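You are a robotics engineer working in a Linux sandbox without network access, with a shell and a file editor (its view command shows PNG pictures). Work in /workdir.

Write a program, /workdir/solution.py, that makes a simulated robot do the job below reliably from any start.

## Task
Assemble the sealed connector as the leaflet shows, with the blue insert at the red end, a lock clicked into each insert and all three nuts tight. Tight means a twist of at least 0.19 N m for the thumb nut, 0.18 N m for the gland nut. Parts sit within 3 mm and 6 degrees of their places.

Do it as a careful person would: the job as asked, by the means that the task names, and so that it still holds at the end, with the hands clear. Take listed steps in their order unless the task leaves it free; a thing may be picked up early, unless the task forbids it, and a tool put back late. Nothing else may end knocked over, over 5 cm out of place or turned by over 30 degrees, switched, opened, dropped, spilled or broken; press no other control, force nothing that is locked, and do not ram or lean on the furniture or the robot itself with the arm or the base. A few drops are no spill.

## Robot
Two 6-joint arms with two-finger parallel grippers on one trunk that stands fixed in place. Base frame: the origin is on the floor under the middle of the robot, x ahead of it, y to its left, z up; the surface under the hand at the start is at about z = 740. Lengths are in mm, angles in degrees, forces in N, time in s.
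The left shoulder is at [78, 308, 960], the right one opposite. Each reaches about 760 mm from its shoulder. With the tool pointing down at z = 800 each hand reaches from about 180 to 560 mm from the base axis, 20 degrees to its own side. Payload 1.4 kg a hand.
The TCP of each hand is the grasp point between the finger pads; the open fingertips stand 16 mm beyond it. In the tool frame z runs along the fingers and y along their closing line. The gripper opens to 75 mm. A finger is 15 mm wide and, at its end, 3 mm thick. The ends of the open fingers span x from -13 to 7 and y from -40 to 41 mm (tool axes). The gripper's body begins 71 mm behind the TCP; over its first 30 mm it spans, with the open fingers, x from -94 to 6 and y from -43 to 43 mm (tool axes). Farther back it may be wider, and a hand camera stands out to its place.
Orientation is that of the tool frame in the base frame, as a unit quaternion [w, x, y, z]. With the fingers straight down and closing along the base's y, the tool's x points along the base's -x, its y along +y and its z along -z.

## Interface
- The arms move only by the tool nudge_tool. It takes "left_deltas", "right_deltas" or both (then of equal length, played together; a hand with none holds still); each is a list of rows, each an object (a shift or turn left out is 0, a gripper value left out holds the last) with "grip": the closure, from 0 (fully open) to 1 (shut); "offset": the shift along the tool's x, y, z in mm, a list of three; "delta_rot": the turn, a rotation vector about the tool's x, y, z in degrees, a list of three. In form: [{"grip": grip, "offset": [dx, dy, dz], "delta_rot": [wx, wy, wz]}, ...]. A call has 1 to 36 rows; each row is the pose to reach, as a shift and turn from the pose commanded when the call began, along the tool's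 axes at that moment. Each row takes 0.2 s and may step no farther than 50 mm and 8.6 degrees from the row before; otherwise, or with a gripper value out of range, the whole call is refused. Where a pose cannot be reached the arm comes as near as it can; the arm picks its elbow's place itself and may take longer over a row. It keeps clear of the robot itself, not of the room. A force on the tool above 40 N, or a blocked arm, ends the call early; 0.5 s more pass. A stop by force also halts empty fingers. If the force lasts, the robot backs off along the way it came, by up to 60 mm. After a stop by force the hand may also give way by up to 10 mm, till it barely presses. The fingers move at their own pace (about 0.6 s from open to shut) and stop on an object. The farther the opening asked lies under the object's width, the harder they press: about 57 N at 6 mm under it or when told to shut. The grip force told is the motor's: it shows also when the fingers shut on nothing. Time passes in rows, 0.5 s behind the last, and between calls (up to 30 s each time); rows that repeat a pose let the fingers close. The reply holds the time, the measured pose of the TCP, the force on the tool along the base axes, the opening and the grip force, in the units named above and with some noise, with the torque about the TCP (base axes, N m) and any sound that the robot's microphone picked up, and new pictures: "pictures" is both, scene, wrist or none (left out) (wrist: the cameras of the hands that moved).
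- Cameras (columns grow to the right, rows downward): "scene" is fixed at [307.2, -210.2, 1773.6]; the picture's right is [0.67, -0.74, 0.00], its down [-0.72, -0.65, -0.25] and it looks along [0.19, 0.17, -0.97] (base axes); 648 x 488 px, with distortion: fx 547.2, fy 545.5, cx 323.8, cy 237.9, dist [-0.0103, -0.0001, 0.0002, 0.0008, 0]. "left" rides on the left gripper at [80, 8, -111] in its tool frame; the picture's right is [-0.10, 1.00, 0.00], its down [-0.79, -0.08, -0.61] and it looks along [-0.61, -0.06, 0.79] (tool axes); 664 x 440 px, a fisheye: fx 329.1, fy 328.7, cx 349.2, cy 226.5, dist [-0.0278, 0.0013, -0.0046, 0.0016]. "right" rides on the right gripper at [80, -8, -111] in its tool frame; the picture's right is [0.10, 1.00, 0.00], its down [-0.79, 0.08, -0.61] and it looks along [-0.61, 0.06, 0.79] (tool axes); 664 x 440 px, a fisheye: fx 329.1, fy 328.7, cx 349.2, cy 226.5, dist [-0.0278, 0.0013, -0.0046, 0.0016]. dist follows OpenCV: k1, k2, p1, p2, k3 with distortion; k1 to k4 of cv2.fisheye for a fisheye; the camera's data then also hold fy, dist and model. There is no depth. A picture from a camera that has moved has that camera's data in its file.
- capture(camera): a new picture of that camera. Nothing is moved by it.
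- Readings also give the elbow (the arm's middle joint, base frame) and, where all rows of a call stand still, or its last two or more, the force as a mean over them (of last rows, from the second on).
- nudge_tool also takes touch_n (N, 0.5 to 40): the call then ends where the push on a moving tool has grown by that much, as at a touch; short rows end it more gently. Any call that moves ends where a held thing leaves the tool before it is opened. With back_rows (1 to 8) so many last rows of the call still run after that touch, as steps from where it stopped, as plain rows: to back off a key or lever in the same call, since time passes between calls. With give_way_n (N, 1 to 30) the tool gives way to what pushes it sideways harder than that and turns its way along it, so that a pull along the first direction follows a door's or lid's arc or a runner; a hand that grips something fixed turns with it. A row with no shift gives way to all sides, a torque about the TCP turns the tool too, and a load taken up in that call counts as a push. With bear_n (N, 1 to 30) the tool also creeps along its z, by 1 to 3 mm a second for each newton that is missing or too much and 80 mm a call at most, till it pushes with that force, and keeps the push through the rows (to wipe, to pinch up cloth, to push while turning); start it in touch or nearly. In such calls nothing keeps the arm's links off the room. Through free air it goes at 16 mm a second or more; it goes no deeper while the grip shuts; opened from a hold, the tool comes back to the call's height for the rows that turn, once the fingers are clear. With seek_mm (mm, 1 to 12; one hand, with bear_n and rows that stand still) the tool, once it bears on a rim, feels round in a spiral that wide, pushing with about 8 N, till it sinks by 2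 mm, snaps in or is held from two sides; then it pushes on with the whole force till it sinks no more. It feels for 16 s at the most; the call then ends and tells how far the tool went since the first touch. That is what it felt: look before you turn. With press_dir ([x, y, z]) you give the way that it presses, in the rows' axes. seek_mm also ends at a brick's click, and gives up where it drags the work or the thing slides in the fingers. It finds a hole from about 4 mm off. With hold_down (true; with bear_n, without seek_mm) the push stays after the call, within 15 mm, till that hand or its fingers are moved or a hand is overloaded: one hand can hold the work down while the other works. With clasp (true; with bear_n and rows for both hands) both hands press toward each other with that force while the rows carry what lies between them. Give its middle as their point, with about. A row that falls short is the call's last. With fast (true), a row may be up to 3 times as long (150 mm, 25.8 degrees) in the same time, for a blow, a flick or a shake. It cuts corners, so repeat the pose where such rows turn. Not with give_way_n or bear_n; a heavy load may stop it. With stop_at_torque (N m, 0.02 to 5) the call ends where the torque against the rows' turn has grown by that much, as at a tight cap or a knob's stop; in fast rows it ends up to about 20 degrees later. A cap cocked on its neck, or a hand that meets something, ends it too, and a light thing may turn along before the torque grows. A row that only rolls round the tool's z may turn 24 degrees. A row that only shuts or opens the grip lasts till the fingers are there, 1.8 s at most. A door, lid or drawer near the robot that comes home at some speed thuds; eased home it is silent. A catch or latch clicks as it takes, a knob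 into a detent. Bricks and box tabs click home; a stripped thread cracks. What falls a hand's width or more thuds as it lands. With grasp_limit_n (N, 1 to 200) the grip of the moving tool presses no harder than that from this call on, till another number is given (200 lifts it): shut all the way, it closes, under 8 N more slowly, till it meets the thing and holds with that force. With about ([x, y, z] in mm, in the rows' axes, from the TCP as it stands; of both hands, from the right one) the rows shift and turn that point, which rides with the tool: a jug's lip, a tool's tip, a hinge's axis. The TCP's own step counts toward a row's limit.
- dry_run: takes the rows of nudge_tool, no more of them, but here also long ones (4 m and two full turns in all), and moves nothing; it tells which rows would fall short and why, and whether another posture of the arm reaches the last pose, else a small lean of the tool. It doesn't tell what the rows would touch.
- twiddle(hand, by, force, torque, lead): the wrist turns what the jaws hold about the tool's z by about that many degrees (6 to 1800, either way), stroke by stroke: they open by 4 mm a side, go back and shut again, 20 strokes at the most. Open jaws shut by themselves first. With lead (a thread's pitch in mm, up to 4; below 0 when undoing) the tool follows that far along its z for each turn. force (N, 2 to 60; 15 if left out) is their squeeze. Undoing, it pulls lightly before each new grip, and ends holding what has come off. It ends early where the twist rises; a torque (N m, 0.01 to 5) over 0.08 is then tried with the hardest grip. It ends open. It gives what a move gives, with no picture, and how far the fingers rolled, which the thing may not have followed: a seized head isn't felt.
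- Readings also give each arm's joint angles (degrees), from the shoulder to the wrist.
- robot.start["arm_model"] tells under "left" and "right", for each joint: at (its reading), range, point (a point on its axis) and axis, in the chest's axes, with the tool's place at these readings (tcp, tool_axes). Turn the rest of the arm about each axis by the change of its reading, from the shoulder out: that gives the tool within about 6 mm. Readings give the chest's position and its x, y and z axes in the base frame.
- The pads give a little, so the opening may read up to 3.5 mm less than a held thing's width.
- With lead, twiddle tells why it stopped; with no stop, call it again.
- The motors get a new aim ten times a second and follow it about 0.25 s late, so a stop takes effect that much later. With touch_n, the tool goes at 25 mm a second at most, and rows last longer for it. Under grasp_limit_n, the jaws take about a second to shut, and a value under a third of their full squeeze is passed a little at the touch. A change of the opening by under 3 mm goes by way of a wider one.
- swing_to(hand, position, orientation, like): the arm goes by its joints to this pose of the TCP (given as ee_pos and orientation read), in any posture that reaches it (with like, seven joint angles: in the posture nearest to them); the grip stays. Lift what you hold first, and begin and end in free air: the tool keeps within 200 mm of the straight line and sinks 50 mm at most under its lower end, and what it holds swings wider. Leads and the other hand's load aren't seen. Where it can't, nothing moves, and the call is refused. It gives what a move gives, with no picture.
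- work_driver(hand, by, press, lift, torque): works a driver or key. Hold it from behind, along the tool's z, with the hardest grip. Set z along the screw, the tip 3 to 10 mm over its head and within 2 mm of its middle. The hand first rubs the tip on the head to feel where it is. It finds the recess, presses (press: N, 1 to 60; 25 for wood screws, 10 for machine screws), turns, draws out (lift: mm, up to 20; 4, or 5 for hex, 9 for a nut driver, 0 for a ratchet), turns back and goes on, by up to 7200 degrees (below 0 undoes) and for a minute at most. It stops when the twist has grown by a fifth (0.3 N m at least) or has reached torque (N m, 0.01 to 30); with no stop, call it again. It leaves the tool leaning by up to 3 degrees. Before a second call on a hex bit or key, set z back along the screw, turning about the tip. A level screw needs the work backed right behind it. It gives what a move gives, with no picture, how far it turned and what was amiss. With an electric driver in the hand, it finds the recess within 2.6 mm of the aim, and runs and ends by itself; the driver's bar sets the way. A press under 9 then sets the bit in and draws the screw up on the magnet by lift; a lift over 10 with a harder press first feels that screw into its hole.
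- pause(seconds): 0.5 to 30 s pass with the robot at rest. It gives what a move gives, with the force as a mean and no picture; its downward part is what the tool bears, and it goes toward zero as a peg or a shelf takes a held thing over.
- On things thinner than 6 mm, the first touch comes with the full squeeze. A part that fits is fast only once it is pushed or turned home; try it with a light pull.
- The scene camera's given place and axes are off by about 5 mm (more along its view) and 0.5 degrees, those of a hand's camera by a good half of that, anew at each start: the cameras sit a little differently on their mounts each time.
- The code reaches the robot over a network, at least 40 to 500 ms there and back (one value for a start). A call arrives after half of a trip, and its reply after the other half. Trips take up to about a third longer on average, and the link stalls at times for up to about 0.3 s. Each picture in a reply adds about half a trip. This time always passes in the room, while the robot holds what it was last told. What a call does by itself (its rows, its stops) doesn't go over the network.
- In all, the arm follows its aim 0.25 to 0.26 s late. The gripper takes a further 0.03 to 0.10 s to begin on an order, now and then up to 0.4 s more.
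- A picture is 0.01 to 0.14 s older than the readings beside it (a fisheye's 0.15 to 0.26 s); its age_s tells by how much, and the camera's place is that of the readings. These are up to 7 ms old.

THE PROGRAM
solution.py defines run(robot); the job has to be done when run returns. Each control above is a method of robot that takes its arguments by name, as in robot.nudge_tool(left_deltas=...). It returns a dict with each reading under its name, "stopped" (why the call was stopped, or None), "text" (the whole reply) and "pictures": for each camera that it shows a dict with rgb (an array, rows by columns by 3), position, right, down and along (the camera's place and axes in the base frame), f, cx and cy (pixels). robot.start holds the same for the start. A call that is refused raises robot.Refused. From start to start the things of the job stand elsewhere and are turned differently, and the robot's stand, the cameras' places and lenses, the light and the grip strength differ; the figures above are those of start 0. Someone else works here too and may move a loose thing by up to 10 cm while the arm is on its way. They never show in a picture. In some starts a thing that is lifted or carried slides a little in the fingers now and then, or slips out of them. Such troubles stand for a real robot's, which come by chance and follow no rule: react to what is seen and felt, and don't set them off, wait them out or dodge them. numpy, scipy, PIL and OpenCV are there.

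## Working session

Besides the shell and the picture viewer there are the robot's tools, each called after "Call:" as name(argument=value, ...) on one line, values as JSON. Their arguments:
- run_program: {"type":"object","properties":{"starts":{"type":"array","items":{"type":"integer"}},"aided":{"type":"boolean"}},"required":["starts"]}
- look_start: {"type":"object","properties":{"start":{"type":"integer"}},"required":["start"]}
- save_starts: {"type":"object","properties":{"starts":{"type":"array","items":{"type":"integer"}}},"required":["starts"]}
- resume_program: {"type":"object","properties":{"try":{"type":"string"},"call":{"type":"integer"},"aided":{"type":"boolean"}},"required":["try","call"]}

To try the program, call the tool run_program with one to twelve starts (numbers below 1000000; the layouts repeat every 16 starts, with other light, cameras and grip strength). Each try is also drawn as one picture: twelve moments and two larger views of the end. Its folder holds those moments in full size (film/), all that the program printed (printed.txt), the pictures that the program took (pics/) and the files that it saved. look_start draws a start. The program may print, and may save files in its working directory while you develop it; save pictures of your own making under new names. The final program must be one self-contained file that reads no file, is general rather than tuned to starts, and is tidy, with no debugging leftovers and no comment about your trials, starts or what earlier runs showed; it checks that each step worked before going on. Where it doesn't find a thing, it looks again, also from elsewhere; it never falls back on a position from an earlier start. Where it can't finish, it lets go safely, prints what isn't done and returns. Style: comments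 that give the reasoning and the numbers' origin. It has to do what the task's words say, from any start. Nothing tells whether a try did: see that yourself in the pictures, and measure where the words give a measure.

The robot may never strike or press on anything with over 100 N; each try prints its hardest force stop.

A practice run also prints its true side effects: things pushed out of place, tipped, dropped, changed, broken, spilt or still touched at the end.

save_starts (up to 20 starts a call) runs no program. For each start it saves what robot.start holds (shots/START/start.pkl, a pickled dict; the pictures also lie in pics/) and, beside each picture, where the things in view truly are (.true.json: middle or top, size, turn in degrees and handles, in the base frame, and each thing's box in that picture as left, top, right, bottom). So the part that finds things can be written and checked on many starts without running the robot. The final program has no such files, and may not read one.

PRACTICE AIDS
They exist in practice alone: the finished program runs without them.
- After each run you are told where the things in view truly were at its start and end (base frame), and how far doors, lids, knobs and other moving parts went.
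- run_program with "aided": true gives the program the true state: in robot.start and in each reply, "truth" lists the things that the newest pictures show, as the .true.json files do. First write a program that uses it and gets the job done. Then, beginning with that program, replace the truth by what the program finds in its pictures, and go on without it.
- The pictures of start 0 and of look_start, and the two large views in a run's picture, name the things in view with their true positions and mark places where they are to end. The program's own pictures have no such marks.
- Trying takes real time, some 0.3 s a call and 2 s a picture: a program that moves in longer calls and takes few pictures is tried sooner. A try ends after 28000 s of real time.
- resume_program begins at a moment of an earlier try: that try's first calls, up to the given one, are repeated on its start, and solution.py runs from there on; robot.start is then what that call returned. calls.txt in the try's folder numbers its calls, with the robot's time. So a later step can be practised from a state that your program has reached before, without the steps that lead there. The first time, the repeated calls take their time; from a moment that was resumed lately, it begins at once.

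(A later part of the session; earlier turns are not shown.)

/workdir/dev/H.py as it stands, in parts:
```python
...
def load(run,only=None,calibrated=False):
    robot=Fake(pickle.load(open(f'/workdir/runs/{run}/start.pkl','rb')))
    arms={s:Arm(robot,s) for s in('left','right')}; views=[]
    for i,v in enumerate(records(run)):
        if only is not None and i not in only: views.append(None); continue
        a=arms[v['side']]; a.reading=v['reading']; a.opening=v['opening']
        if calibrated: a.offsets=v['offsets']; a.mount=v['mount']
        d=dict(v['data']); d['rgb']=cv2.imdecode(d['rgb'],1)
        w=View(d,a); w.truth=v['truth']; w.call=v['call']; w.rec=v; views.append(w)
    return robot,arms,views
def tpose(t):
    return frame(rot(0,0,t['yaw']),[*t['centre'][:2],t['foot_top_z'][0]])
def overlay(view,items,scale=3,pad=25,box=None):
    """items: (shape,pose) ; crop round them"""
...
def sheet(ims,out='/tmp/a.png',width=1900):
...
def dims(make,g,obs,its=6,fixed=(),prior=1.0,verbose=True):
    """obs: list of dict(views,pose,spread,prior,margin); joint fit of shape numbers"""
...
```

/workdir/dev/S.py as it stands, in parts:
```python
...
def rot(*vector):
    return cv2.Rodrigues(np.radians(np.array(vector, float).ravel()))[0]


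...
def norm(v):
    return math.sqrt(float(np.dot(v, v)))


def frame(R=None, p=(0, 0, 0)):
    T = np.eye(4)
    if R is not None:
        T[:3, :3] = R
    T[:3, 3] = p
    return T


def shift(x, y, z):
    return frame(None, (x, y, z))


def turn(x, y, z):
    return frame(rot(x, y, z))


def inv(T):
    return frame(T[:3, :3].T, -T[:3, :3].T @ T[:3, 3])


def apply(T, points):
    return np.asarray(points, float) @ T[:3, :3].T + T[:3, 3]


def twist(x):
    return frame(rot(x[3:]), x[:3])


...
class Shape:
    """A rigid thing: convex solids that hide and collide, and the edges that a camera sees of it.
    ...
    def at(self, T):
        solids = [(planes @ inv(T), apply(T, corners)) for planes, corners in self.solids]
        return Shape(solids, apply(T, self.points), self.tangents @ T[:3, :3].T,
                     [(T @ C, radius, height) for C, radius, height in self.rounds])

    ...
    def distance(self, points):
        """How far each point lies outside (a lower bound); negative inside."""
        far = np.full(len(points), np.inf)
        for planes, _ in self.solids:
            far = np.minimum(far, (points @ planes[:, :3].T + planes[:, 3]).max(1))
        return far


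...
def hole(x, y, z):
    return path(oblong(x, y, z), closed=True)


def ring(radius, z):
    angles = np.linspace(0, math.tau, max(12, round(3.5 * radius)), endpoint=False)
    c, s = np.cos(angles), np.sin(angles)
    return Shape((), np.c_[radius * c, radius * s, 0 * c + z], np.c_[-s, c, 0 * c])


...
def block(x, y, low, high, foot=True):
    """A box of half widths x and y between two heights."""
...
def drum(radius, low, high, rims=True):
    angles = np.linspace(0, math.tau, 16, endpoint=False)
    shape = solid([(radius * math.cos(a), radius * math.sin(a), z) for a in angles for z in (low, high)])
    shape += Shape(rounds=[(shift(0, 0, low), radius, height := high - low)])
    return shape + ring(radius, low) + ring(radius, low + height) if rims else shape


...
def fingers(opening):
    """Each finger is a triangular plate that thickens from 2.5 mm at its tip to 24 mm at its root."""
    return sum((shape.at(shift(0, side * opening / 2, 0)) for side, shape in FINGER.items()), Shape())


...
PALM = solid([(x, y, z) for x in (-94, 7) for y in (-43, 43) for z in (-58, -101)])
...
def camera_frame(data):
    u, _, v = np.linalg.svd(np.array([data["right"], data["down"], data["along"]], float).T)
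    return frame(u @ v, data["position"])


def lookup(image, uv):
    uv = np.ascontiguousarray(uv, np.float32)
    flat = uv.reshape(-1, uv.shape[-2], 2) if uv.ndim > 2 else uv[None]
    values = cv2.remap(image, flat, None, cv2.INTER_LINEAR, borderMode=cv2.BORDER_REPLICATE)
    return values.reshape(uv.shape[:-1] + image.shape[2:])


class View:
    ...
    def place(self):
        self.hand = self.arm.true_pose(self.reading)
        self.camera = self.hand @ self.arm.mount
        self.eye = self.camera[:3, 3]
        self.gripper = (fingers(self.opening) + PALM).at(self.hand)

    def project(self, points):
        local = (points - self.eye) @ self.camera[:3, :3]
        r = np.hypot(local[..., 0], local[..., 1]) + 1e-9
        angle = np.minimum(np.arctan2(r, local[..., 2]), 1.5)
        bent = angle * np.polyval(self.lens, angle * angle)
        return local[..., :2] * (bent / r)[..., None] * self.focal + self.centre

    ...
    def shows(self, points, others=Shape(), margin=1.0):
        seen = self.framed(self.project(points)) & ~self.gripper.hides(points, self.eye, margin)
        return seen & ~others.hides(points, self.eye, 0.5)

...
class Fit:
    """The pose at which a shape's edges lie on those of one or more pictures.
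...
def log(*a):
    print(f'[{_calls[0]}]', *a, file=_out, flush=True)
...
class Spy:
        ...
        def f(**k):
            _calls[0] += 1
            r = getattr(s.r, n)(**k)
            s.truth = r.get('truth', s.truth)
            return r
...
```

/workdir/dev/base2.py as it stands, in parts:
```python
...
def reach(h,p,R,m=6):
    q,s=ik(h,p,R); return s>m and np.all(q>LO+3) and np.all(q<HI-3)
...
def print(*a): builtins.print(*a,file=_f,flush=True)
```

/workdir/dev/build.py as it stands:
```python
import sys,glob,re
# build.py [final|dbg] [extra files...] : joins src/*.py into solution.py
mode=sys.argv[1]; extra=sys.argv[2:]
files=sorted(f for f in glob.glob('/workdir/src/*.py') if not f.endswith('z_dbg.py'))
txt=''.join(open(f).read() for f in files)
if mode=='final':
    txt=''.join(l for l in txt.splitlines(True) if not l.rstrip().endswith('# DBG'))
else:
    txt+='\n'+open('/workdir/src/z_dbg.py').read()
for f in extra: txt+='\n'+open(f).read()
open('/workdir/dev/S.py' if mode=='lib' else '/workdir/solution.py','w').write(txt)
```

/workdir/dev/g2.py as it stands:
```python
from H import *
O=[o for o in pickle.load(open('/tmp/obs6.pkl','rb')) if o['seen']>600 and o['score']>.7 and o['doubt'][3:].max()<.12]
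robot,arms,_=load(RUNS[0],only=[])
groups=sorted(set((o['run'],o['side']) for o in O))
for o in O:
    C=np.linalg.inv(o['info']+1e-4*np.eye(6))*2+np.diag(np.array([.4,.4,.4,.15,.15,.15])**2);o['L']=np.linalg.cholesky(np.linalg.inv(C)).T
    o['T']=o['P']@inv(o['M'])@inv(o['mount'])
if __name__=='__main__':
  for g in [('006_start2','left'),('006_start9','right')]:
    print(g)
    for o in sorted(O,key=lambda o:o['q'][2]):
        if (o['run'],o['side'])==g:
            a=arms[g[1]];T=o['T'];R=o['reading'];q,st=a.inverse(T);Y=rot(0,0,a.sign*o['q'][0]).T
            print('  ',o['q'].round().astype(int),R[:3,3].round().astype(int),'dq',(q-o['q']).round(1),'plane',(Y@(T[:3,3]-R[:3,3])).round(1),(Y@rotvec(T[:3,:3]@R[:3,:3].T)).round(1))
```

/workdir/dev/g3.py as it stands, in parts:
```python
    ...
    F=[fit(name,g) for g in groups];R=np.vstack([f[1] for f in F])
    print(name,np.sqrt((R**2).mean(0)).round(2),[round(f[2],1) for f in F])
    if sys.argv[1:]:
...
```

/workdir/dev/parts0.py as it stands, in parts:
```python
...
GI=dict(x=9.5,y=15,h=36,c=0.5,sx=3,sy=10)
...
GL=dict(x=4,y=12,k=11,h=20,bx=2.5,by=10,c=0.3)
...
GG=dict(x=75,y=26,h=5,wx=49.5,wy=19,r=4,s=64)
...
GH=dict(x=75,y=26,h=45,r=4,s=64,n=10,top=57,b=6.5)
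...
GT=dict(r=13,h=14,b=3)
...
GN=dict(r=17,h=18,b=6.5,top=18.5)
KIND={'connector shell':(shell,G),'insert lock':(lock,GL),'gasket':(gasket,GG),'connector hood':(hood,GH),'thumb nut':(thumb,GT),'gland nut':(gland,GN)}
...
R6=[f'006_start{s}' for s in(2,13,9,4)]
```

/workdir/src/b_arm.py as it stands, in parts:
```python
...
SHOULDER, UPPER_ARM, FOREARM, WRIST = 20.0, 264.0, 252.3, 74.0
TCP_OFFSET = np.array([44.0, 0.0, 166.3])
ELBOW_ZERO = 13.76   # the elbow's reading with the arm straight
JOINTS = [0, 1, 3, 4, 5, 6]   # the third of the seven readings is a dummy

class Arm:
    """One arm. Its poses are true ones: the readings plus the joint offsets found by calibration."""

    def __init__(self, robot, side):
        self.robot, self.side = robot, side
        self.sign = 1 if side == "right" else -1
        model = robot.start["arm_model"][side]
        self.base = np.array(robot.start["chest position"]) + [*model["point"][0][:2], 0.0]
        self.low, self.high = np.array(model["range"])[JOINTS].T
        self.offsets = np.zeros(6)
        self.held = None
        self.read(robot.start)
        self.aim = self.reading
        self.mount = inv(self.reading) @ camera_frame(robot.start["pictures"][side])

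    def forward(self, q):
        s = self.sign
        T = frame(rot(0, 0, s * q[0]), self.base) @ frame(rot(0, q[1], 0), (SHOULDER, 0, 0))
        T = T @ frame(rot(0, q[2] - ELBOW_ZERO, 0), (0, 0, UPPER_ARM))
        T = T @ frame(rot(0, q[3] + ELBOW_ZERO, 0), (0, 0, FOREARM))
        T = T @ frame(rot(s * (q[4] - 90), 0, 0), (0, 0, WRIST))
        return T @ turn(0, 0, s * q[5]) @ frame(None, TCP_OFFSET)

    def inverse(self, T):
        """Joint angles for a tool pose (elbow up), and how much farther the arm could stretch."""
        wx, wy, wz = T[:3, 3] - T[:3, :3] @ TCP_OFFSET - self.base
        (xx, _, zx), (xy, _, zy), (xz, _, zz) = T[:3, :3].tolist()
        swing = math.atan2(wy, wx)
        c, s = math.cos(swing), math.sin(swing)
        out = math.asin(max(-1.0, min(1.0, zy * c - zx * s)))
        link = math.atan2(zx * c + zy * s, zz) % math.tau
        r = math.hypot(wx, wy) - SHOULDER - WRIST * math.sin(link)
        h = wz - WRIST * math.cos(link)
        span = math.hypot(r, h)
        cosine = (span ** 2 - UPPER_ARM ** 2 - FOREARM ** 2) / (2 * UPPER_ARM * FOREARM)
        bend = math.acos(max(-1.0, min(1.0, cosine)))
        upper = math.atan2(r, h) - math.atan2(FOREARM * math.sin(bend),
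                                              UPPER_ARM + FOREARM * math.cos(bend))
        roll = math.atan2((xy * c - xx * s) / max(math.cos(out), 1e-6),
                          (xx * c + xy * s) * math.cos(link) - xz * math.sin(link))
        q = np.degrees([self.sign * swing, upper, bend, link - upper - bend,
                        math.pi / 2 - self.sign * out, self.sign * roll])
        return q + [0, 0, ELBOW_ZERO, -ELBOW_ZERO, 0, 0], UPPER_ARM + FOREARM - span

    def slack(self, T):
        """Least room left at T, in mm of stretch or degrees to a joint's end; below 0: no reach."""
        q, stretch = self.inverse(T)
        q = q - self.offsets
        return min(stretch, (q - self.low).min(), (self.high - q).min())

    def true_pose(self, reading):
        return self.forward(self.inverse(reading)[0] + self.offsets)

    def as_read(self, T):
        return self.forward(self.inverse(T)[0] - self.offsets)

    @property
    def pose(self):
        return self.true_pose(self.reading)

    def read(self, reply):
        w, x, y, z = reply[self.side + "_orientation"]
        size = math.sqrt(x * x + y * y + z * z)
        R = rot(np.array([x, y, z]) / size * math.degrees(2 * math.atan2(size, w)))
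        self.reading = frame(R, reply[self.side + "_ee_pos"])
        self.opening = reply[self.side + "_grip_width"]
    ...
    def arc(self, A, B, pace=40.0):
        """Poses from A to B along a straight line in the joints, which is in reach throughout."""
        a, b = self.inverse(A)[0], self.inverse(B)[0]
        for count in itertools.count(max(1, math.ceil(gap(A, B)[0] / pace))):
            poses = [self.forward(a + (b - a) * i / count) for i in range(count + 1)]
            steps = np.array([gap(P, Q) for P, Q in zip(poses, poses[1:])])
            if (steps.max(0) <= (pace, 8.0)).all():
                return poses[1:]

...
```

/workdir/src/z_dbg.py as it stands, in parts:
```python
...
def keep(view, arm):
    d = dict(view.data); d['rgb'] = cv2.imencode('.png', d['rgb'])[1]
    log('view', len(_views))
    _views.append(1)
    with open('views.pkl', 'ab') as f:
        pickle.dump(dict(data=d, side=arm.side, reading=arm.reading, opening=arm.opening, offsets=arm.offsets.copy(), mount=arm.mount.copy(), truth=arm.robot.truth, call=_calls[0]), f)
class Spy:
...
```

```bash
cd /workdir/dev && sed -i 's/\[round(f\[2\],1) for f in F\]/np.round([f[2] for f in F],1)/' g3.py && python3 g3.py off+bshift off+base; python3 - <<'E'
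import pickle,numpy as np
for s in (2,9,13,4):
    st=pickle.load(open(f'/workdir/runs/006_start{s}/start.pkl','rb')); print(s,st['chest position'],st['chest axes'],st['left_joint angles'],st['right_joint angles'])
E
```

```text
off+bshift [1.34 1.16 1.41 0.22 0.31 0.17] [ 6.1  3.8  3.8  2.9  2.8  8.3  2.4  4.9  8.2 10.   7.3  7.1 11.7  5.7 31.5  5.1]
   003_start10 l 9 [-1.6 -0.   0.6  0.3 -1.1 -3.8 -3.7 -6.9 -2.8 -1.6 -0.6 -1.2 -0.  -0.1  0. ]
   003_start10 r 9 [-0.7 -0.2  1.5 -3.4 -0.5  0.2 -9.5  1.3  4.9 -1.8  1.2 -1.  -0.1 -0.1 -0.1]
   003_start11 l 9 [-0.9  0.5  0.3  0.5  0.6  0.4 -2.7 -5.   0.3 -1.1 -0.5 -2.4 -0.1 -0.2  0. ]
   003_start11 r 9 [-0.5 -0.4  1.1  0.4 -1.5 -2.1  5.9 -0.5  0.6 -1.6  0.9 -0.5  0.  -0.  -0. ]
   003_start7 l 9 [-1.4  1.1 -0.2 -0.3 -0.2 -0.2 -6.8 -4.8  5.4 -1.2 -0.6 -0.2  0.  -0.1  0. ]
   003_start7 r 9 [-1.1 -0.4  1.8 -3.2 -1.2 -2.3 -9.9  5.   3.4 -2.3  0.4 -1.   0.  -0.1 -0. ]
   003_start8 l 9 [-0.9  0.4  0.6  0.2 -0.2 -1.7  0.3 -4.3  3.9 -2.  -0.4 -0.3  0.2 -0.2  0. ]
   003_start8 r 9 [-0.7 -0.3  0.   3.   1.4 -1.7  6.4  9.6 -6.3 -2.2  0.7 -0.2 -0.2 -0.2 -0. ]
   006_start13 l 12 [-0.1  0.6 -0.2  0.6 -0.7 -0.3  2.7  2.2  0.5 -1.7  0.  -1.2  0.2 -0.1 -0. ]
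   006_start13 r 4 [ 0.2  2.2 -2.8  5.8  0.4 -2.1 13.2 -4.6 -2.2  0.4 -0.  -2.6 -0.  -0.2  0. ]
   006_start2 l 12 [-0.1  0.2 -0.6  5.6 -0.7 -1.5 20.2  2.6 -5.9 -0.9 -0.8 -2.6 -0.  -0.2  0. ]
   006_start2 r 17 [ 0.3  0.3 -0.2  1.7  0.6  2.1  6.5 -3.2 -2.1 -1.9  0.3 -1.7  0.1 -0.3 -0. ]
   006_start4 l 10 [ 0.2  0.  -0.2  0.3 -0.1 -1.7  1.3  1.1 -2.8 -1.8  0.3 -3.4  0.  -0.4 -0. ]
   006_start4 r 6 [-0.4  1.1 -0.3 -0.5  0.3 -3.4 -3.5  2.4  5.9 -1.7  0.7 -0.9  0.  -0.3 -0. ]
   006_start9 l 10 [-0.4  2.4 -1.8  4.   0.4 -1.8  9.1  0.1  1.  -1.7  0.7 -4.  -0.1 -0.3 -0. ]
   006_start9 r 8 [ -0.4   0.7  -0.9  -2.2  -1.3   1.7 -12.4  -4.3   1.9  -1.4   0.3  -1.5   0.   -0.3  -0. ]
off+base [1.26 1.07 1.21 0.2  0.28 0.16] [ 4.6  3.5  3.1  2.8  2.6  7.2  2.2  4.4  5.6  9.1  6.1  4.9  5.5  3.8 30.8  3.5]
   003_start10 l 9 [ -0.7  -1.9   1.   -0.   -1.9  -1.9   1.7   4.2 -14.4   2.4   0.3  -0.6  -1.6   0.2  -0.5  -0.   -0.1  -0. ]
   003_start10 r 9 [-0.2 -1.3  1.6 -3.4 -0.6  0.2 -7.6 -3.3 -1.9 -0.6  0.7 -0.5 -1.5  1.1 -0.1 -0.1 -0.2 -0.1]
   003_start11 l 9 [ -0.3  -1.9   0.6   0.5   0.6   1.2  -1.7   2.7 -15.2   1.8   1.5  -0.1  -0.9  -0.   -0.8   0.   -0.2   0. ]
   003_start11 r 9 [-0.7 -1.   1.2  0.3 -1.5 -1.9  4.  -0.1 -3.5 -0.4  0.5  0.3 -1.5  0.7  0.   0.  -0.1 -0. ]
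   003_start7 l 9 [-0.6  0.2  0.1 -0.2 -0.4  0.3 -2.4  1.2 -0.5  0.7  0.2  0.4 -1.1 -0.4 -0.1  0.1 -0.1  0. ]
   003_start7 r 9 [ -0.4  -3.    2.1  -3.1  -1.5  -2.4  -9.1  -3.  -14.9  -1.6   1.8  -0.9  -1.9   0.    0.1  -0.1  -0.1  -0. ]
   003_start8 l 9 [-0.5 -1.3  0.8  0.5 -0.4 -1.1  1.1  0.8 -8.9  1.1  0.9 -0.1 -1.8 -0.2  0.2  0.1 -0.2  0. ]
   003_start8 r 9 [ -0.3  -1.4   0.4   2.9   0.8  -0.5   8.6   3.1 -14.1  -1.3   0.3   0.5  -2.   -0.2   0.   -0.3  -0.2   0. ]
   006_start13 l 12 [-0.5  1.1 -0.4  0.6 -1.2 -0.4  1.7  0.8  3.8  0.4 -0.7 -0.2 -1.8  0.1 -0.7  0.2 -0.1 -0. ]
   006_start13 r 4 [ -0.5   1.   -2.7   5.3   1.3  -2.1   5.3  -0.5 -10.1  -0.1   1.7   0.7   0.2   0.4  -1.7  -0.1  -0.2  -0. ]
   006_start2 l 12 [-1.1  2.1 -0.8  5.6 -0.8 -1.5 17.2 -5.5  7.3 -0.8 -1.5 -1.  -0.9 -0.6 -3.9 -0.  -0.1  0. ]
   006_start2 r 17 [-0.4  1.7 -0.6  1.8  0.1  2.   4.9  0.6  6.8  0.4 -1.3  0.5 -1.9  0.5 -2.3  0.2 -0.2 -0. ]
   006_start4 l 10 [-0.2  1.9 -0.5 -0.5 -0.8 -1.8 -0.7  0.8  9.8  0.5 -1.2 -0.  -1.8  0.  -2.3  0.1 -0.3  0. ]
   006_start4 r 6 [-0.   3.3 -0.2 -0.7 -0.  -3.   2.2  1.9 24.1  0.9 -2.2  0.  -1.6  0.7 -0.7  0.1 -0.2 -0. ]
   006_start9 l 10 [-0.9  3.7 -2.2  4.2 -0.2 -1.7  9.2 -3.1  7.5 -0.1 -1.3 -0.4 -1.6  0.6 -5.8  0.  -0.3 -0. ]
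   006_start9 r 8 [-0.1  1.7 -1.  -2.2 -1.5  1.9 -9.6 -6.2  9.9  0.3 -1.  -0.2 -1.6  0.3 -1.   0.  -0.3 -0. ]
2 [0.0, -0.1, 960.0] [[1.0, -0.0004, 0.0], [0.0004, 1.0, 0.0], [0.0, 0.0, 1.0]] [43.8, 16.5, 0.0, 86.2, 77.1, 89.7, 43.7] [25.7, 6.5, 0.0, 93.3, 80.1, 89.7, 25.6]
9 [-0.1, -0.2, 960.0] [[1.0, -0.0004, 0.0], [0.0004, 1.0, 0.0], [0.0, 0.0, 1.0]] [32.0, 17.4, 0.0, 85.0, 77.1, 89.7, 31.8] [28.2, 10.7, 0.0, 93.4, 76.1, 89.8, 28.0]
13 [-0.1, -0.3, 960.0] [[1.0, -0.0004, 0.0], [0.0004, 1.0, 0.0], [0.0, 0.0, 1.0]] [28.7, 11.7, 0.0, 92.5, 75.6, 90.0, 28.6] [31.5, 16.5, 0.0, 86.5, 76.7, 90.1, 31.4]
4 [-0.1, -0.1, 960.1] [[1.0, -0.0004, 0.0], [0.0004, 1.0, 0.0], [0.0, 0.0, 1.0]] [-31.1, 5.4, 0.0, 92.0, 82.4, 90.5, -31.0] [31.2, 16.1, 0.0, 86.7, 77.0, 89.9, 31.2]
```

```bash
cd /workdir/dev && cat > g4.py <<'E'
from parts0 import *
O=[o for o in pickle.load(open('/tmp/obs6.pkl','rb')) if o['seen']>600 and o['score']>.7 and o['doubt'][3:].max()<.12]
obs={}
for run in R6:
    robot,arms,views=load(run,only=[o['i'] for o in O if o['run']==run])
    for o in O:
        if o['run']!=run: continue
        v=views[o['i']]; v.camera=o['P']@inv(o['M']); v.eye=v.camera[:3,3]; v.hand=v.camera@inv(o['mount']); v.gripper=(fingers(75)+PALM).at(v.hand)
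        for t in v.truth:
            if t['name'] in KIND and not t['tilt'] and norm(t['centre']-v.eye)<(235 if t['size'][0]<100 else 300):
                P=tpose(t);m,g=KIND[t['name']]
                if v.shows(apply(P,m(g).corners)).mean()>.8: obs.setdefault(m.__name__,[]).append(dict(views=[v],pose=P,prior=P,spread=[1,1,.4,.2,.2,1],name=t['name']))
ims=[]
for m,g,fixed in((insert,GI,()),(lock,GL,()),(gasket,GG,()),(hood,GH,()),(thumb,GT,()),(gland,GN,()),(shell,G,('h0',))):
    ob=obs[m.__name__];print(m.__name__,len(ob));g=dims(m,dict(g),ob,its=7,fixed=fixed,prior=3)
    ob.sort(key=lambda o:norm(o['pose'][:3,3]-o['views'][0].eye))
    if m is not shell: ims+=[overlay(o['views'][0],[(m(g),o['pose'])],4 if m not in(gasket,hood) else 2,8) for o in ob[:12:2 if m not in(gasket,hood) else 6]]
sheet(ims)
E
time python3 g4.py
```

```text
insert 64
{'x': 9.43, 'y': 14.9, 'h': 36.11, 'c': 1.96, 'sx': 2.72, 'sy': 10.0} score [0.8  0.87 0.94]
{'x': 9.42, 'y': 14.89, 'h': 36.15, 'c': 2.27, 'sx': 2.71, 'sy': 10.0} score [0.86 0.95 0.98]
{'x': 9.42, 'y': 14.89, 'h': 36.15, 'c': 2.27, 'sx': 2.71, 'sy': 10.0} score [0.86 0.95 0.98]
lock 54
{'x': 3.84, 'y': 11.83, 'k': 10.66, 'h': 19.89, 'bx': 2.41, 'by': 10.0, 'c': 0.97} score [0.61 0.69 0.85]
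{'x': 3.77, 'y': 11.76, 'k': 10.48, 'h': 19.94, 'bx': 2.42, 'by': 10.0, 'c': 2.03} score [0.73 0.8  0.9 ]
{'x': 3.77, 'y': 11.76, 'k': 10.49, 'h': 19.94, 'bx': 2.42, 'by': 10.0, 'c': 2.03} score [0.73 0.8  0.89]
gasket 10
{'x': 74.91, 'y': 25.96, 'h': 4.58, 'wx': 49.75, 'wy': 19.3, 'r': 3.71, 's': 63.98} score [0.88 0.93 0.97]
{'x': 74.89, 'y': 25.95, 'h': 4.53, 'wx': 49.78, 'wy': 19.34, 'r': 3.69, 's': 63.97} score [0.89 0.95 0.99]
{'x': 74.89, 'y': 25.95, 'h': 4.53, 'wx': 49.78, 'wy': 19.34, 'r': 3.69, 's': 63.97} score [0.89 0.95 0.99]
hood 1
{'x': 74.85, 'y': 25.84, 'h': 45.0, 'r': 3.65, 's': 63.94, 'n': 10.51, 'top': 56.46, 'b': 7.18} score [0.71 0.71 0.71]
{'x': 74.68, 'y': 25.75, 'h': 45.34, 'r': 3.42, 's': 63.76, 'n': 11.0, 'top': 56.37, 'b': 7.37} score [0.9 0.9 0.9]
{'x': 74.66, 'y': 25.75, 'h': 45.37, 'r': 3.42, 's': 63.76, 'n': 11.0, 'top': 56.4, 'b': 7.37} score [0.9 0.9 0.9]
thumb 11
{'r': 12.96, 'h': 14.04, 'b': 2.94} score [0.6  0.7  0.78]
{'r': 12.94, 'h': 13.91, 'b': 2.93} score [0.62 0.72 0.8 ]
{'r': 12.94, 'h': 13.9, 'b': 2.93} score [0.63 0.73 0.8 ]
gland 7
{'r': 16.86, 'h': 16.29, 'b': 5.86, 'top': 18.74} score [0.42 0.5  0.56]
{'r': 17.0, 'h': 12.96, 'b': 5.64, 'top': 17.9} score [0.79 0.84 0.88]
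{'r': 17.0, 'h': 12.69, 'b': 5.64, 'top': 17.87} score [0.82 0.85 0.87]
shell 21
{'lx': 88.14, 'ly': 28.25, 'h0': 2, 'bx': 75.93, 'by': 27.03, 'h1': 15.92, 'cx': 48.86, 'cy': 18.41, 'h2': 25.96, 'px': 9.69, 'py': 15.18, 'pitch': 23.97, 'sx': 63.9, 'sr': 2.81, 'top': 80.24} score [0.81 0.87 0.9 ]
{'lx': 88.29, 'ly': 28.36, 'h0': 2, 'bx': 75.95, 'by': 27.03, 'h1': 15.8, 'cx': 48.88, 'cy': 18.42, 'h2': 25.84, 'px': 9.7, 'py': 15.19, 'pitch': 23.99, 'sx': 63.88, 'sr': 2.8, 'top': 79.99} score [0.83 0.87 0.93]
{'lx': 88.29, 'ly': 28.36, 'h0': 2, 'bx': 75.95, 'by': 27.03, 'h1': 15.81, 'cx': 48.88, 'cy': 18.42, 'h2': 25.85, 'px': 9.7, 'py': 15.19, 'pitch': 23.99, 'sx': 63.87, 'sr': 2.81, 'top': 79.98} score [0.83 0.88 0.93]
real	0m10.438s
user	0m10.160s
sys	0m0.326s
```

View /tmp/a.png

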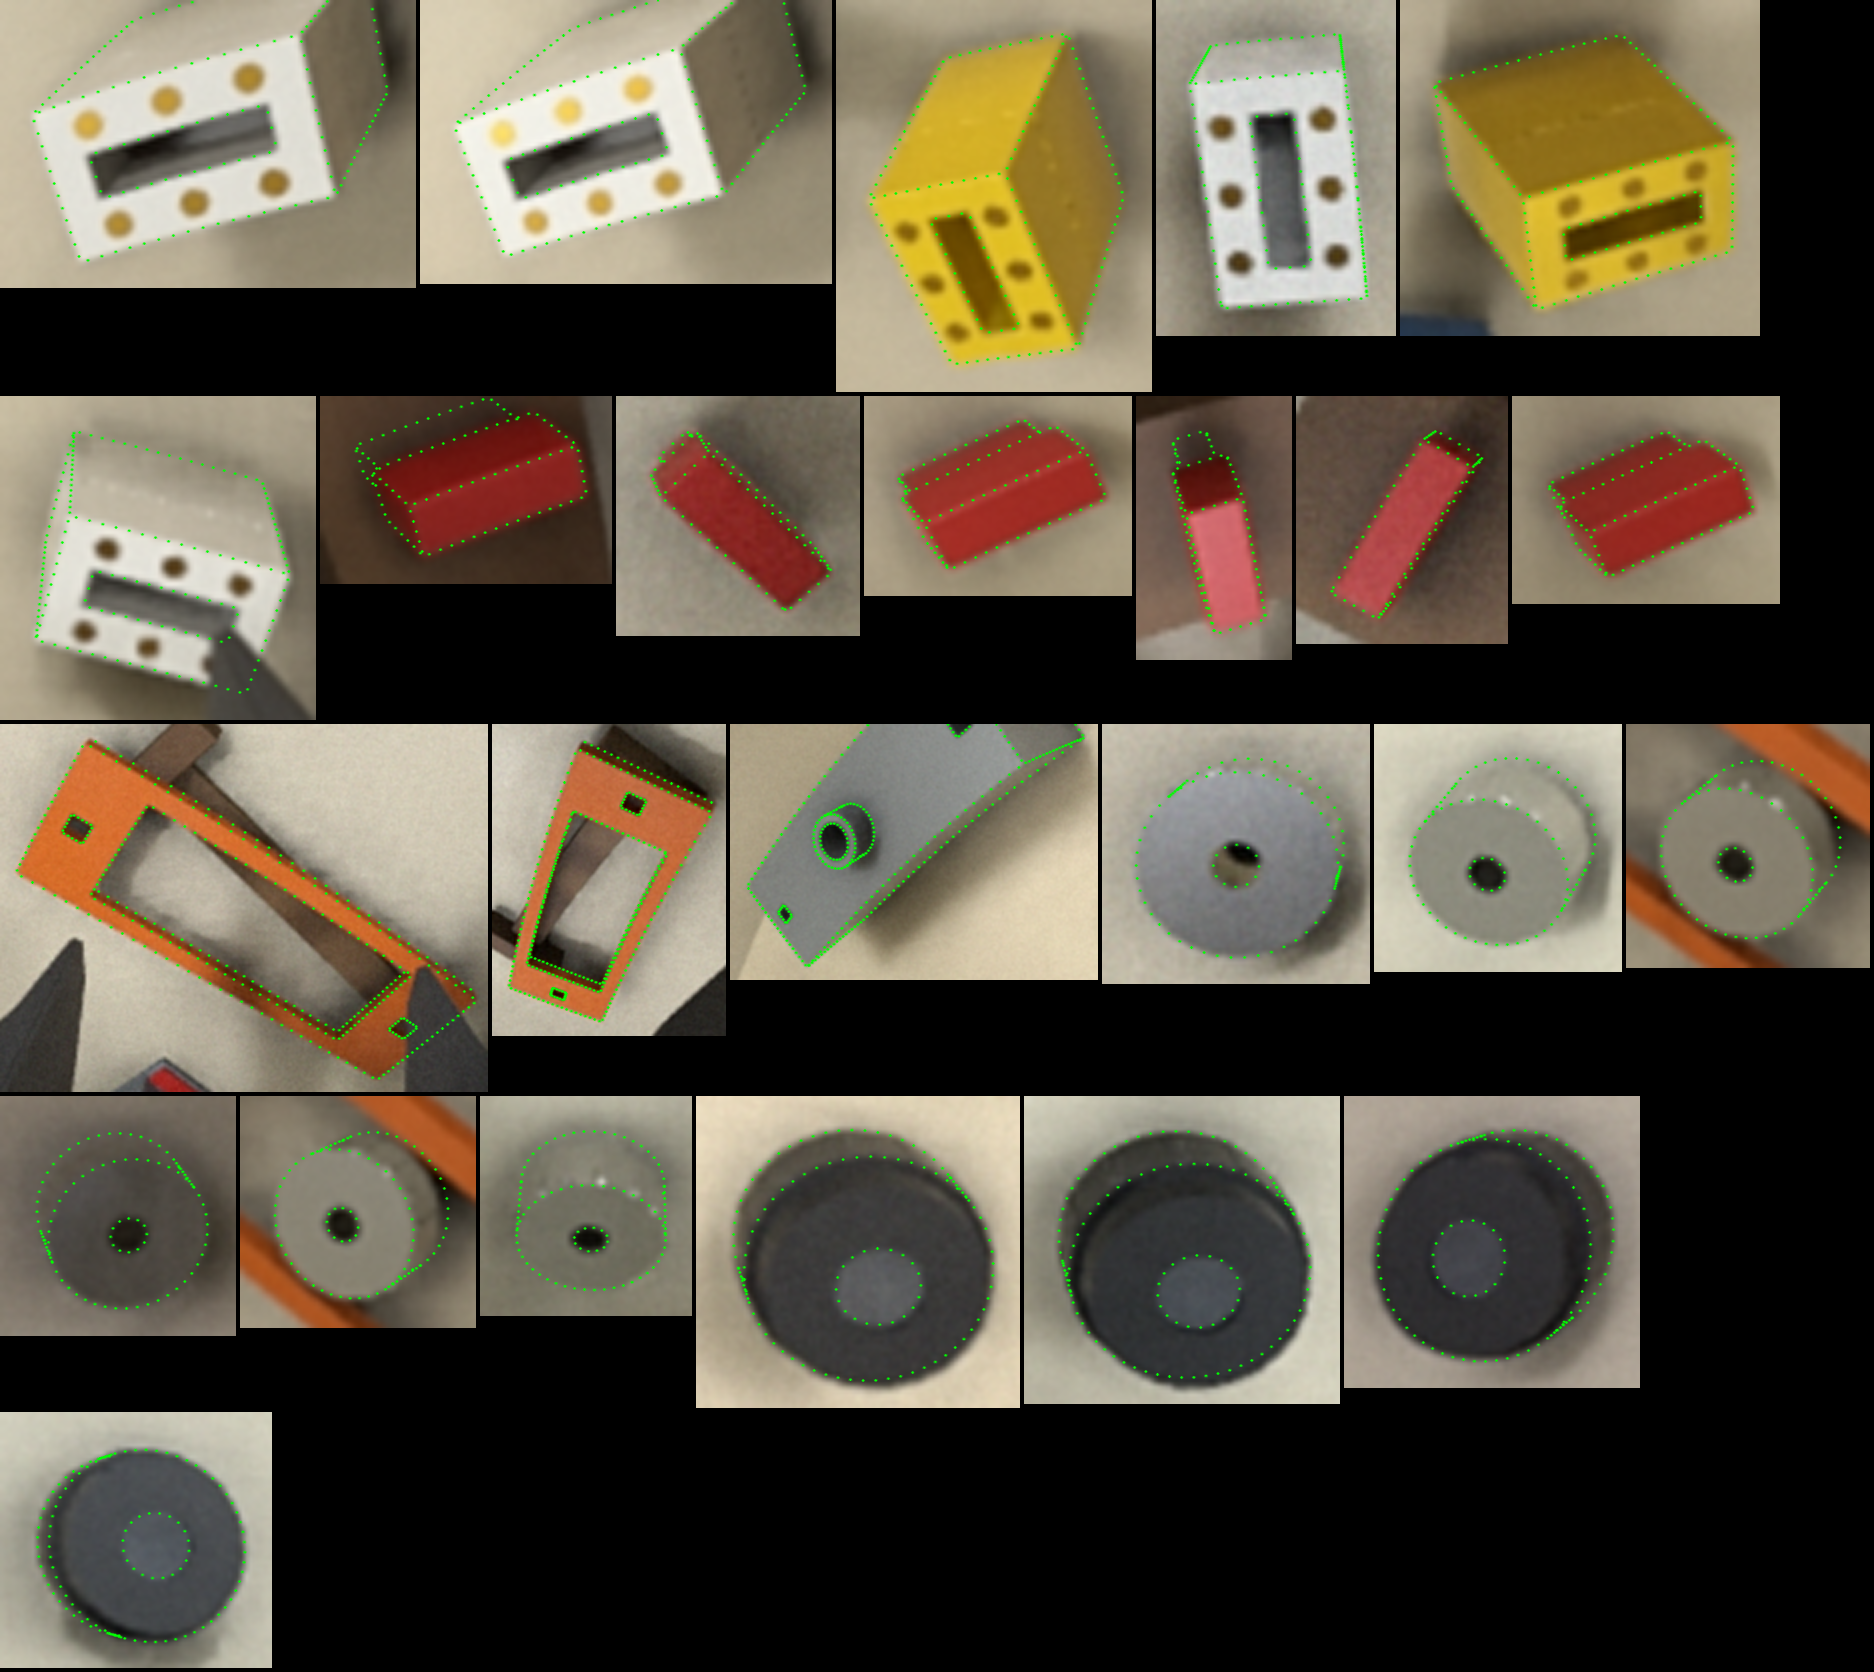

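```bash
cd /workdir/dev && cat > c1.py <<'E'
from parts0 import *
import colorsys
cal=pickle.load(open('cal.pkl','rb'))
SH={k:m(g) for k,(m,g) in KIND.items()}
box=lambda x,y,h:block(x,y,0,h)
OT={'gasket rest':box(68,8,10),'lock rack':box(92,20,16),'peg tub':box(55,45,40)}
D={};rng=np.random.default_rng(0);ims=[]
def add(n,v,uv,ref):
    c=lookup(v.image,uv);D.setdefault(n,[]).append(np.c_[c,np.tile(ref,(len(c),1))])
for run in RUNS:
    robot,arms,views=load(run)
    for side,a in arms.items(): a.offsets,a.mount=cal[run,side]
    for i,v in enumerate(views):
        v.place()
        G0=np.c_[rng.uniform(300,660,3000),rng.uniform(-250,350,3000),np.full(3000,740.)];G0=G0[v.shows(G0,margin=3)]
        ref=np.median(lookup(v.image,v.project(G0)),0)
        if i==8: print(run,ref.round(),end='; ')
        far=np.ones(len(G0),bool)
        for t in v.truth:
            P=tpose(t)
            if t['name'] in SH and not t['tilt'] and norm(t['centre']-v.eye)<380:
                sh=SH[t['name']];f=Fit([v],sh,P,[5,5,3,1,1,2],windows=(8,5,3.5,2.5,2,1.5))
                if f.score<.65 or f.seen<40: continue
                C=sh.corners;p=rng.uniform(C.min(0),C.max(0),(400,3));p=apply(f.pose,p[sh.distance(p)<-1.5][:60]);p=p[v.shows(p,margin=3)]
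                if len(p): add(t['name'],v,v.project(p),ref)
            elif t['name'] in OT and i%7>1:
                s=np.array(t['size']);p=apply(P,np.c_[rng.uniform(-.3,.3,(30,2))*s[:2]*[1,.3],np.full(30,s[2]*.7)]);p=p[v.shows(p,margin=3)]
                if len(p): add(t['name'],v,v.project(p),ref)
        add('table',v,v.project(G0[:150]),ref)
print()
M=np.full((900,1800,3),255,np.uint8);cols={'blue':(255,0,0),'green':(0,160,0),'yellow':(0,200,220),'white':(255,200,0),'insert lock':(0,0,255),'gasket':(0,128,255),'connector shell':(90,90,90),'connector hood':(160,120,120),'thumb nut':(255,0,255),'gland nut':(0,0,0),'gasket rest':(30,60,120),'lock rack':(30,90,120),'peg tub':(180,100,255),'table':(150,220,150)}
for n,d in sorted(D.items(),key=lambda x:x[0]!='table'):
    d=np.vstack(d);L=np.log((d[:,:3]+8)/(d[:,3:]+8));a=L[:,0]-L[:,1];b=L[:,2]-L[:,1];l=L.max(1)
    print(f'{n:24s}',len(d),'r',np.percentile(a,[3,20,50,80,97]).round(2),'b',np.percentile(b,[3,20,50,80,97]).round(2),'max',np.percentile(l,[3,20,50,80,97]).round(2))
    col=cols.get(n) or cols[n.split()[0]]
    for x,y,z in list(zip(a,b,l))[::1+len(a)//2500]:
        cv2.circle(M,(int(350+x*280),int(300-y*280)),1,col,-1);cv2.circle(M,(int(1350+y*900),int(200-z*300)),1,col,-1) if abs(y)<.45 and abs(x)<.25 else 0
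cv2.imwrite('/tmp/a.png',cv2.resize(M,None,fx=.8,fy=.8,interpolation=cv2.INTER_AREA))
E
time python3 c1.py
```

```text
005_start0 [192. 187. 168.]; 005_start1 [153. 141. 120.]; 005_start2 [153. 142. 123.]; 005_start3 [143. 136. 128.]; 005_start4 [205. 187. 158.]; 005_start5 [156. 146. 134.]; 005_start6 [195. 180. 164.]; 005_start9 [146. 135. 119.]; 005_start12 [143. 131. 113.]; 005_start13 [174. 168. 148.]; 005_start14 [163. 146. 127.]; 005_start15 [198. 205. 182.]; 
table                    25200 r [-0.12 -0.04 -0.01  0.01  0.58] b [-0.4  -0.04 -0.    0.03  0.22] max [-0.91 -0.3   0.03  0.16  0.3 ]
white contact insert     2692 r [-0.09 -0.06 -0.04 -0.02  0.03] b [-0.09  0.    0.05  0.08  0.11] max [-0.71 -0.26  0.06  0.29  0.47]
yellow contact insert    3941 r [0.05 0.1  0.11 0.15 0.22] b [-1.93 -1.34 -1.19 -0.98 -0.67] max [-0.52 -0.2   0.05  0.19  0.32]
insert lock              7771 r [0.68 0.92 1.02 1.11 1.19] b [-0.15 -0.06 -0.02  0.02  0.07] max [-0.67 -0.32 -0.07  0.08  0.17]
connector shell          6336 r [-0.15 -0.12 -0.1  -0.08 -0.04] b [0.05 0.11 0.14 0.16 0.2 ] max [-1.79 -1.   -0.52 -0.18 -0.  ]
green contact insert     4321 r [-1.16 -0.79 -0.69 -0.57 -0.31] b [-0.65 -0.51 -0.47 -0.42 -0.32] max [-1.02 -0.65 -0.43 -0.26 -0.09]
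lock rack                934 r [0.15 0.18 0.19 0.21 0.22] b [-0.3  -0.23 -0.2  -0.17 -0.13] max [-0.78 -0.57 -0.45 -0.35 -0.23]
blue contact insert      5226 r [-0.9  -0.61 -0.53 -0.41 -0.19] b [0.39 0.56 0.62 0.67 0.83] max [-0.56 -0.25 -0.03  0.12  0.28]
gasket rest              1027 r [0.1  0.13 0.16 0.2  0.58] b [-0.6  -0.19 -0.14 -0.09 -0.03] max [-0.9  -0.52 -0.39 -0.26  0.25]
connector hood           3902 r [-0.13 -0.11 -0.09 -0.06 -0.02] b [-0.02  0.04  0.12  0.15  0.18] max [-0.94 -0.64 -0.15  0.03  0.16]
thumb nut                5487 r [-0.1  -0.08 -0.05 -0.03  0.  ] b [-0.03  0.02  0.1   0.14  0.18] max [-0.73 -0.3   0.13  0.48  0.64]
gland nut                947 r [-0.11 -0.09 -0.07 -0.04 -0.01] b [0.01 0.11 0.15 0.17 0.21] max [-1.46 -0.84 -0.58 -0.35 -0.09]
peg tub                  150 r [0.6  0.64 0.66 0.68 0.73] b [0.35 0.37 0.41 0.45 0.47] max [-0.1   0.02  0.07  0.14  0.19]
gasket                   1051 r [0.48 0.52 0.55 0.59 0.66] b [-0.73 -0.62 -0.52 -0.43 -0.33] max [-0.42 -0.05  0.12  0.2   0.28]
real	0m12.483s
user	0m12.509s
sys	0m0.104s
```

View /tmp/a.png

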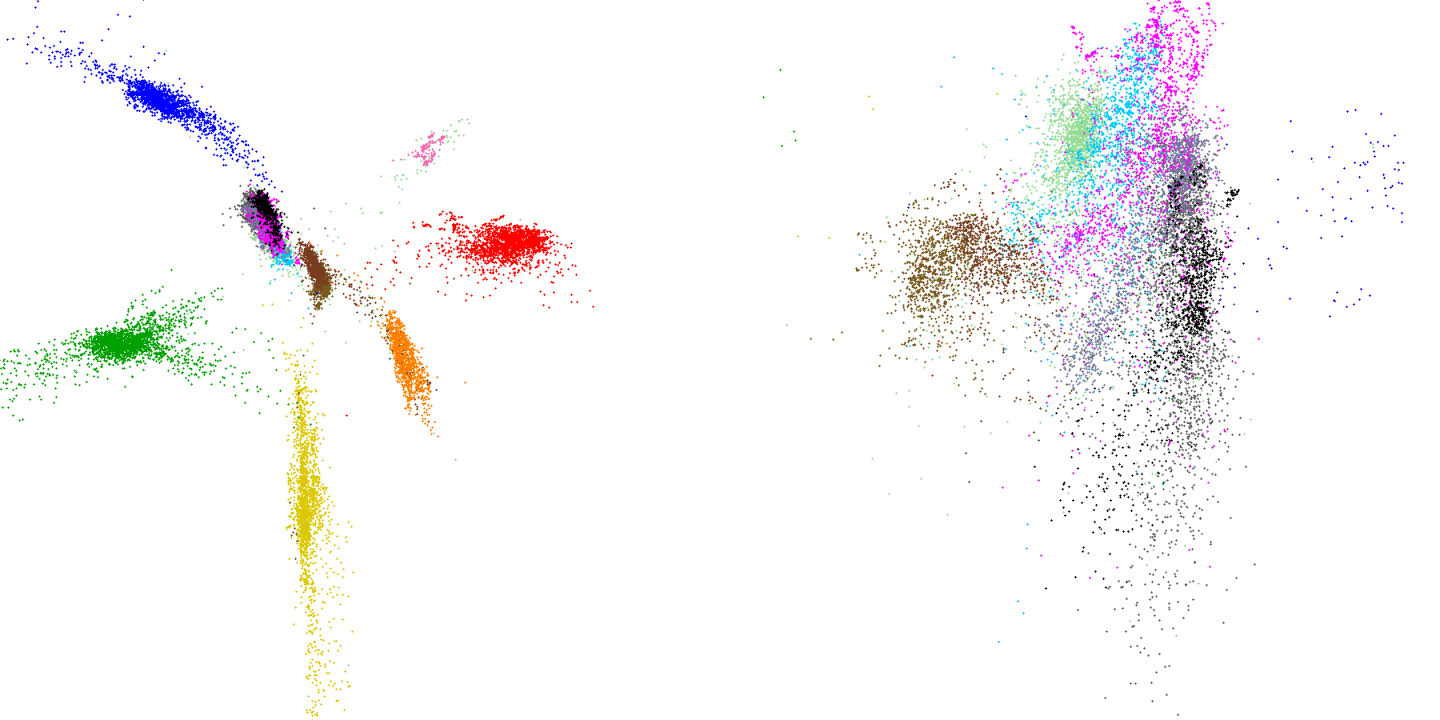

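```bash
cd /workdir && python3 - <<'E'
s=open('src/b_arm.py').read()
a=s.index('class Arm:'); 
head=s[:a]
body='''class Arm:
    """One arm. Its poses are true ones: the readings, corrected by the errors that calibration finds.

    errors: six joint offsets, a shift of the whole arm, and a twist of the hand on its wrist.
    mount: the camera's pose in the hand.
    """

    def __init__(self, robot, side):
        self.robot, self.side = robot, side
        self.sign = 1 if side == "right" else -1
        model = robot.start["arm_model"][side]
        self.base = np.array(robot.start["chest position"]) + [*model["point"][0][:2], 0.0]
        self.low, self.high = np.array(model["range"])[JOINTS].T
        self.correct(np.zeros(15))
        self.read(robot.start)
        self.aim = self.reading
        self.mount = inv(self.reading) @ camera_frame(robot.start["pictures"][side])

    def correct(self, errors):
        self.errors = errors
        self.before, self.after = shift(*errors[6:9]), twist(errors[9:])
        self.undo = inv(self.before), inv(self.after)

    def forward(self, q):
        s = self.sign
        T = frame(rot(0, 0, s * q[0]), self.base) @ frame(rot(0, q[1], 0), (SHOULDER, 0, 0))
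        T = T @ frame(rot(0, q[2] - ELBOW_ZERO, 0), (0, 0, UPPER_ARM))
        T = T @ frame(rot(0, q[3] + ELBOW_ZERO, 0), (0, 0, FOREARM))
        T = T @ frame(rot(s * (q[4] - 90), 0, 0), (0, 0, WRIST))
        return T @ turn(0, 0, s * q[5]) @ frame(None, TCP_OFFSET)

'''+s[s.index('    def inverse('):s.index('    def slack(')]+'''    def place_of(self, q):
        """Where the hand truly is when the motors read q."""
        return self.before @ self.forward(q + self.errors[:6]) @ self.after

    def joints(self, T):
        q, stretch = self.inverse(self.undo[0] @ T @ self.undo[1])
        return q - self.errors[:6], stretch

    def slack(self, T):
        """Least room left at T, in mm of stretch or degrees to a joint's end; below 0: no reach."""
        q, stretch = self.joints(T)
        return min(stretch, (q - self.low).min(), (self.high - q).min())

    def true_pose(self, reading):
        return self.place_of(self.inverse(reading)[0])

    def as_read(self, T):
        return self.forward(self.joints(T)[0])

'''+s[s.index('    @property\n    def pose'):]
body=body.replace("a, b = self.inverse(A)[0], self.inverse(B)[0]","a, b = self.joints(A)[0], self.joints(B)[0]").replace("poses = [self.forward(a + (b - a)","poses = [self.place_of(a + (b - a)")
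open('src/b_arm.py','w').write(head+body)
s=open('src/z_dbg.py').read().replace("offsets=arm.offsets.copy()","errors=arm.errors.copy()")
open('src/z_dbg.py','w').write(s)
s=open('dev/H.py').read().replace("a.offsets=v['offsets']","a.correct(v['errors'])")
open('dev/H.py','w').write(s)
E
python3 - <<'E'
import pickle
st=pickle.load(open('/workdir/shots/0/start.pkl','rb'));print(st['arm_model']['right']['range'],st['arm_model']['left']['range'])
E
cd dev; cat > g5.py <<'E'
exec(open('g4.py').read().split('ims=[]')[0])
def gland(g): return drum(g['r'],0,g['h'])+drum(g['r2'],g['h'],g['top'],rims=False)+ring(g['r2'],g['top'])+ring(g['b'],g['top'])
def dots(g): return block(9.42,14.89,2.3,36.1)+hole(2.7,10,36.1)+sum((ring(g['r'],36.1).at(shift(i*g['x'],j*g['y'],0)) for i in(-1,1) for j in(-1,0,1)),Shape())
print(dims(gland,dict(r=17,h=12.7,r2=16,top=18,b=5.6),obs['gland'],its=8,prior=2))
print(dims(dots,dict(r=1.6,x=6,y=9),[o for o in obs['insert'] if o['name'][0] in'wy'],its=6,prior=2))
E
python3 g5.py
```

```text
[[-148.0, 173.0], [-88.0, 118.0], [0.0, 0.0], [2.0, 175.0], [-88.0, 88.0], [2.0, 178.0], [-118.0, 118.0]] [[-148.0, 173.0], [-88.0, 118.0], [0.0, 0.0], [2.0, 175.0], [-88.0, 88.0], [2.0, 178.0], [-118.0, 118.0]]
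{'r': 17.01, 'h': 12.28, 'r2': 15.94, 'top': 17.3, 'b': 5.66} score [0.65 0.72 0.77]
{'r': 17.02, 'h': 12.18, 'r2': 15.51, 'top': 17.66, 'b': 5.65} score [0.77 0.81 0.82]
{'r': 17.01, 'h': 12.22, 'r2': 15.44, 'top': 17.78, 'b': 5.64} score [0.78 0.82 0.83]
{'r': 17.011705873138062, 'h': 12.21845085388131, 'r2': 15.4415599874377, 'top': 17.78068590014154, 'b': 5.644490347707281}
{'r': 1.45, 'x': 6.18, 'y': 9.0} score [0.85 0.92 0.97]
{'r': 1.43, 'x': 6.21, 'y': 9.0} score [0.85 0.94 0.98]
{'r': 1.43, 'x': 6.21, 'y': 9.0} score [0.86 0.94 0.98]
{'r': 1.4288114109917658, 'x': 6.20574079176431, 'y': 8.997997298413186}
```

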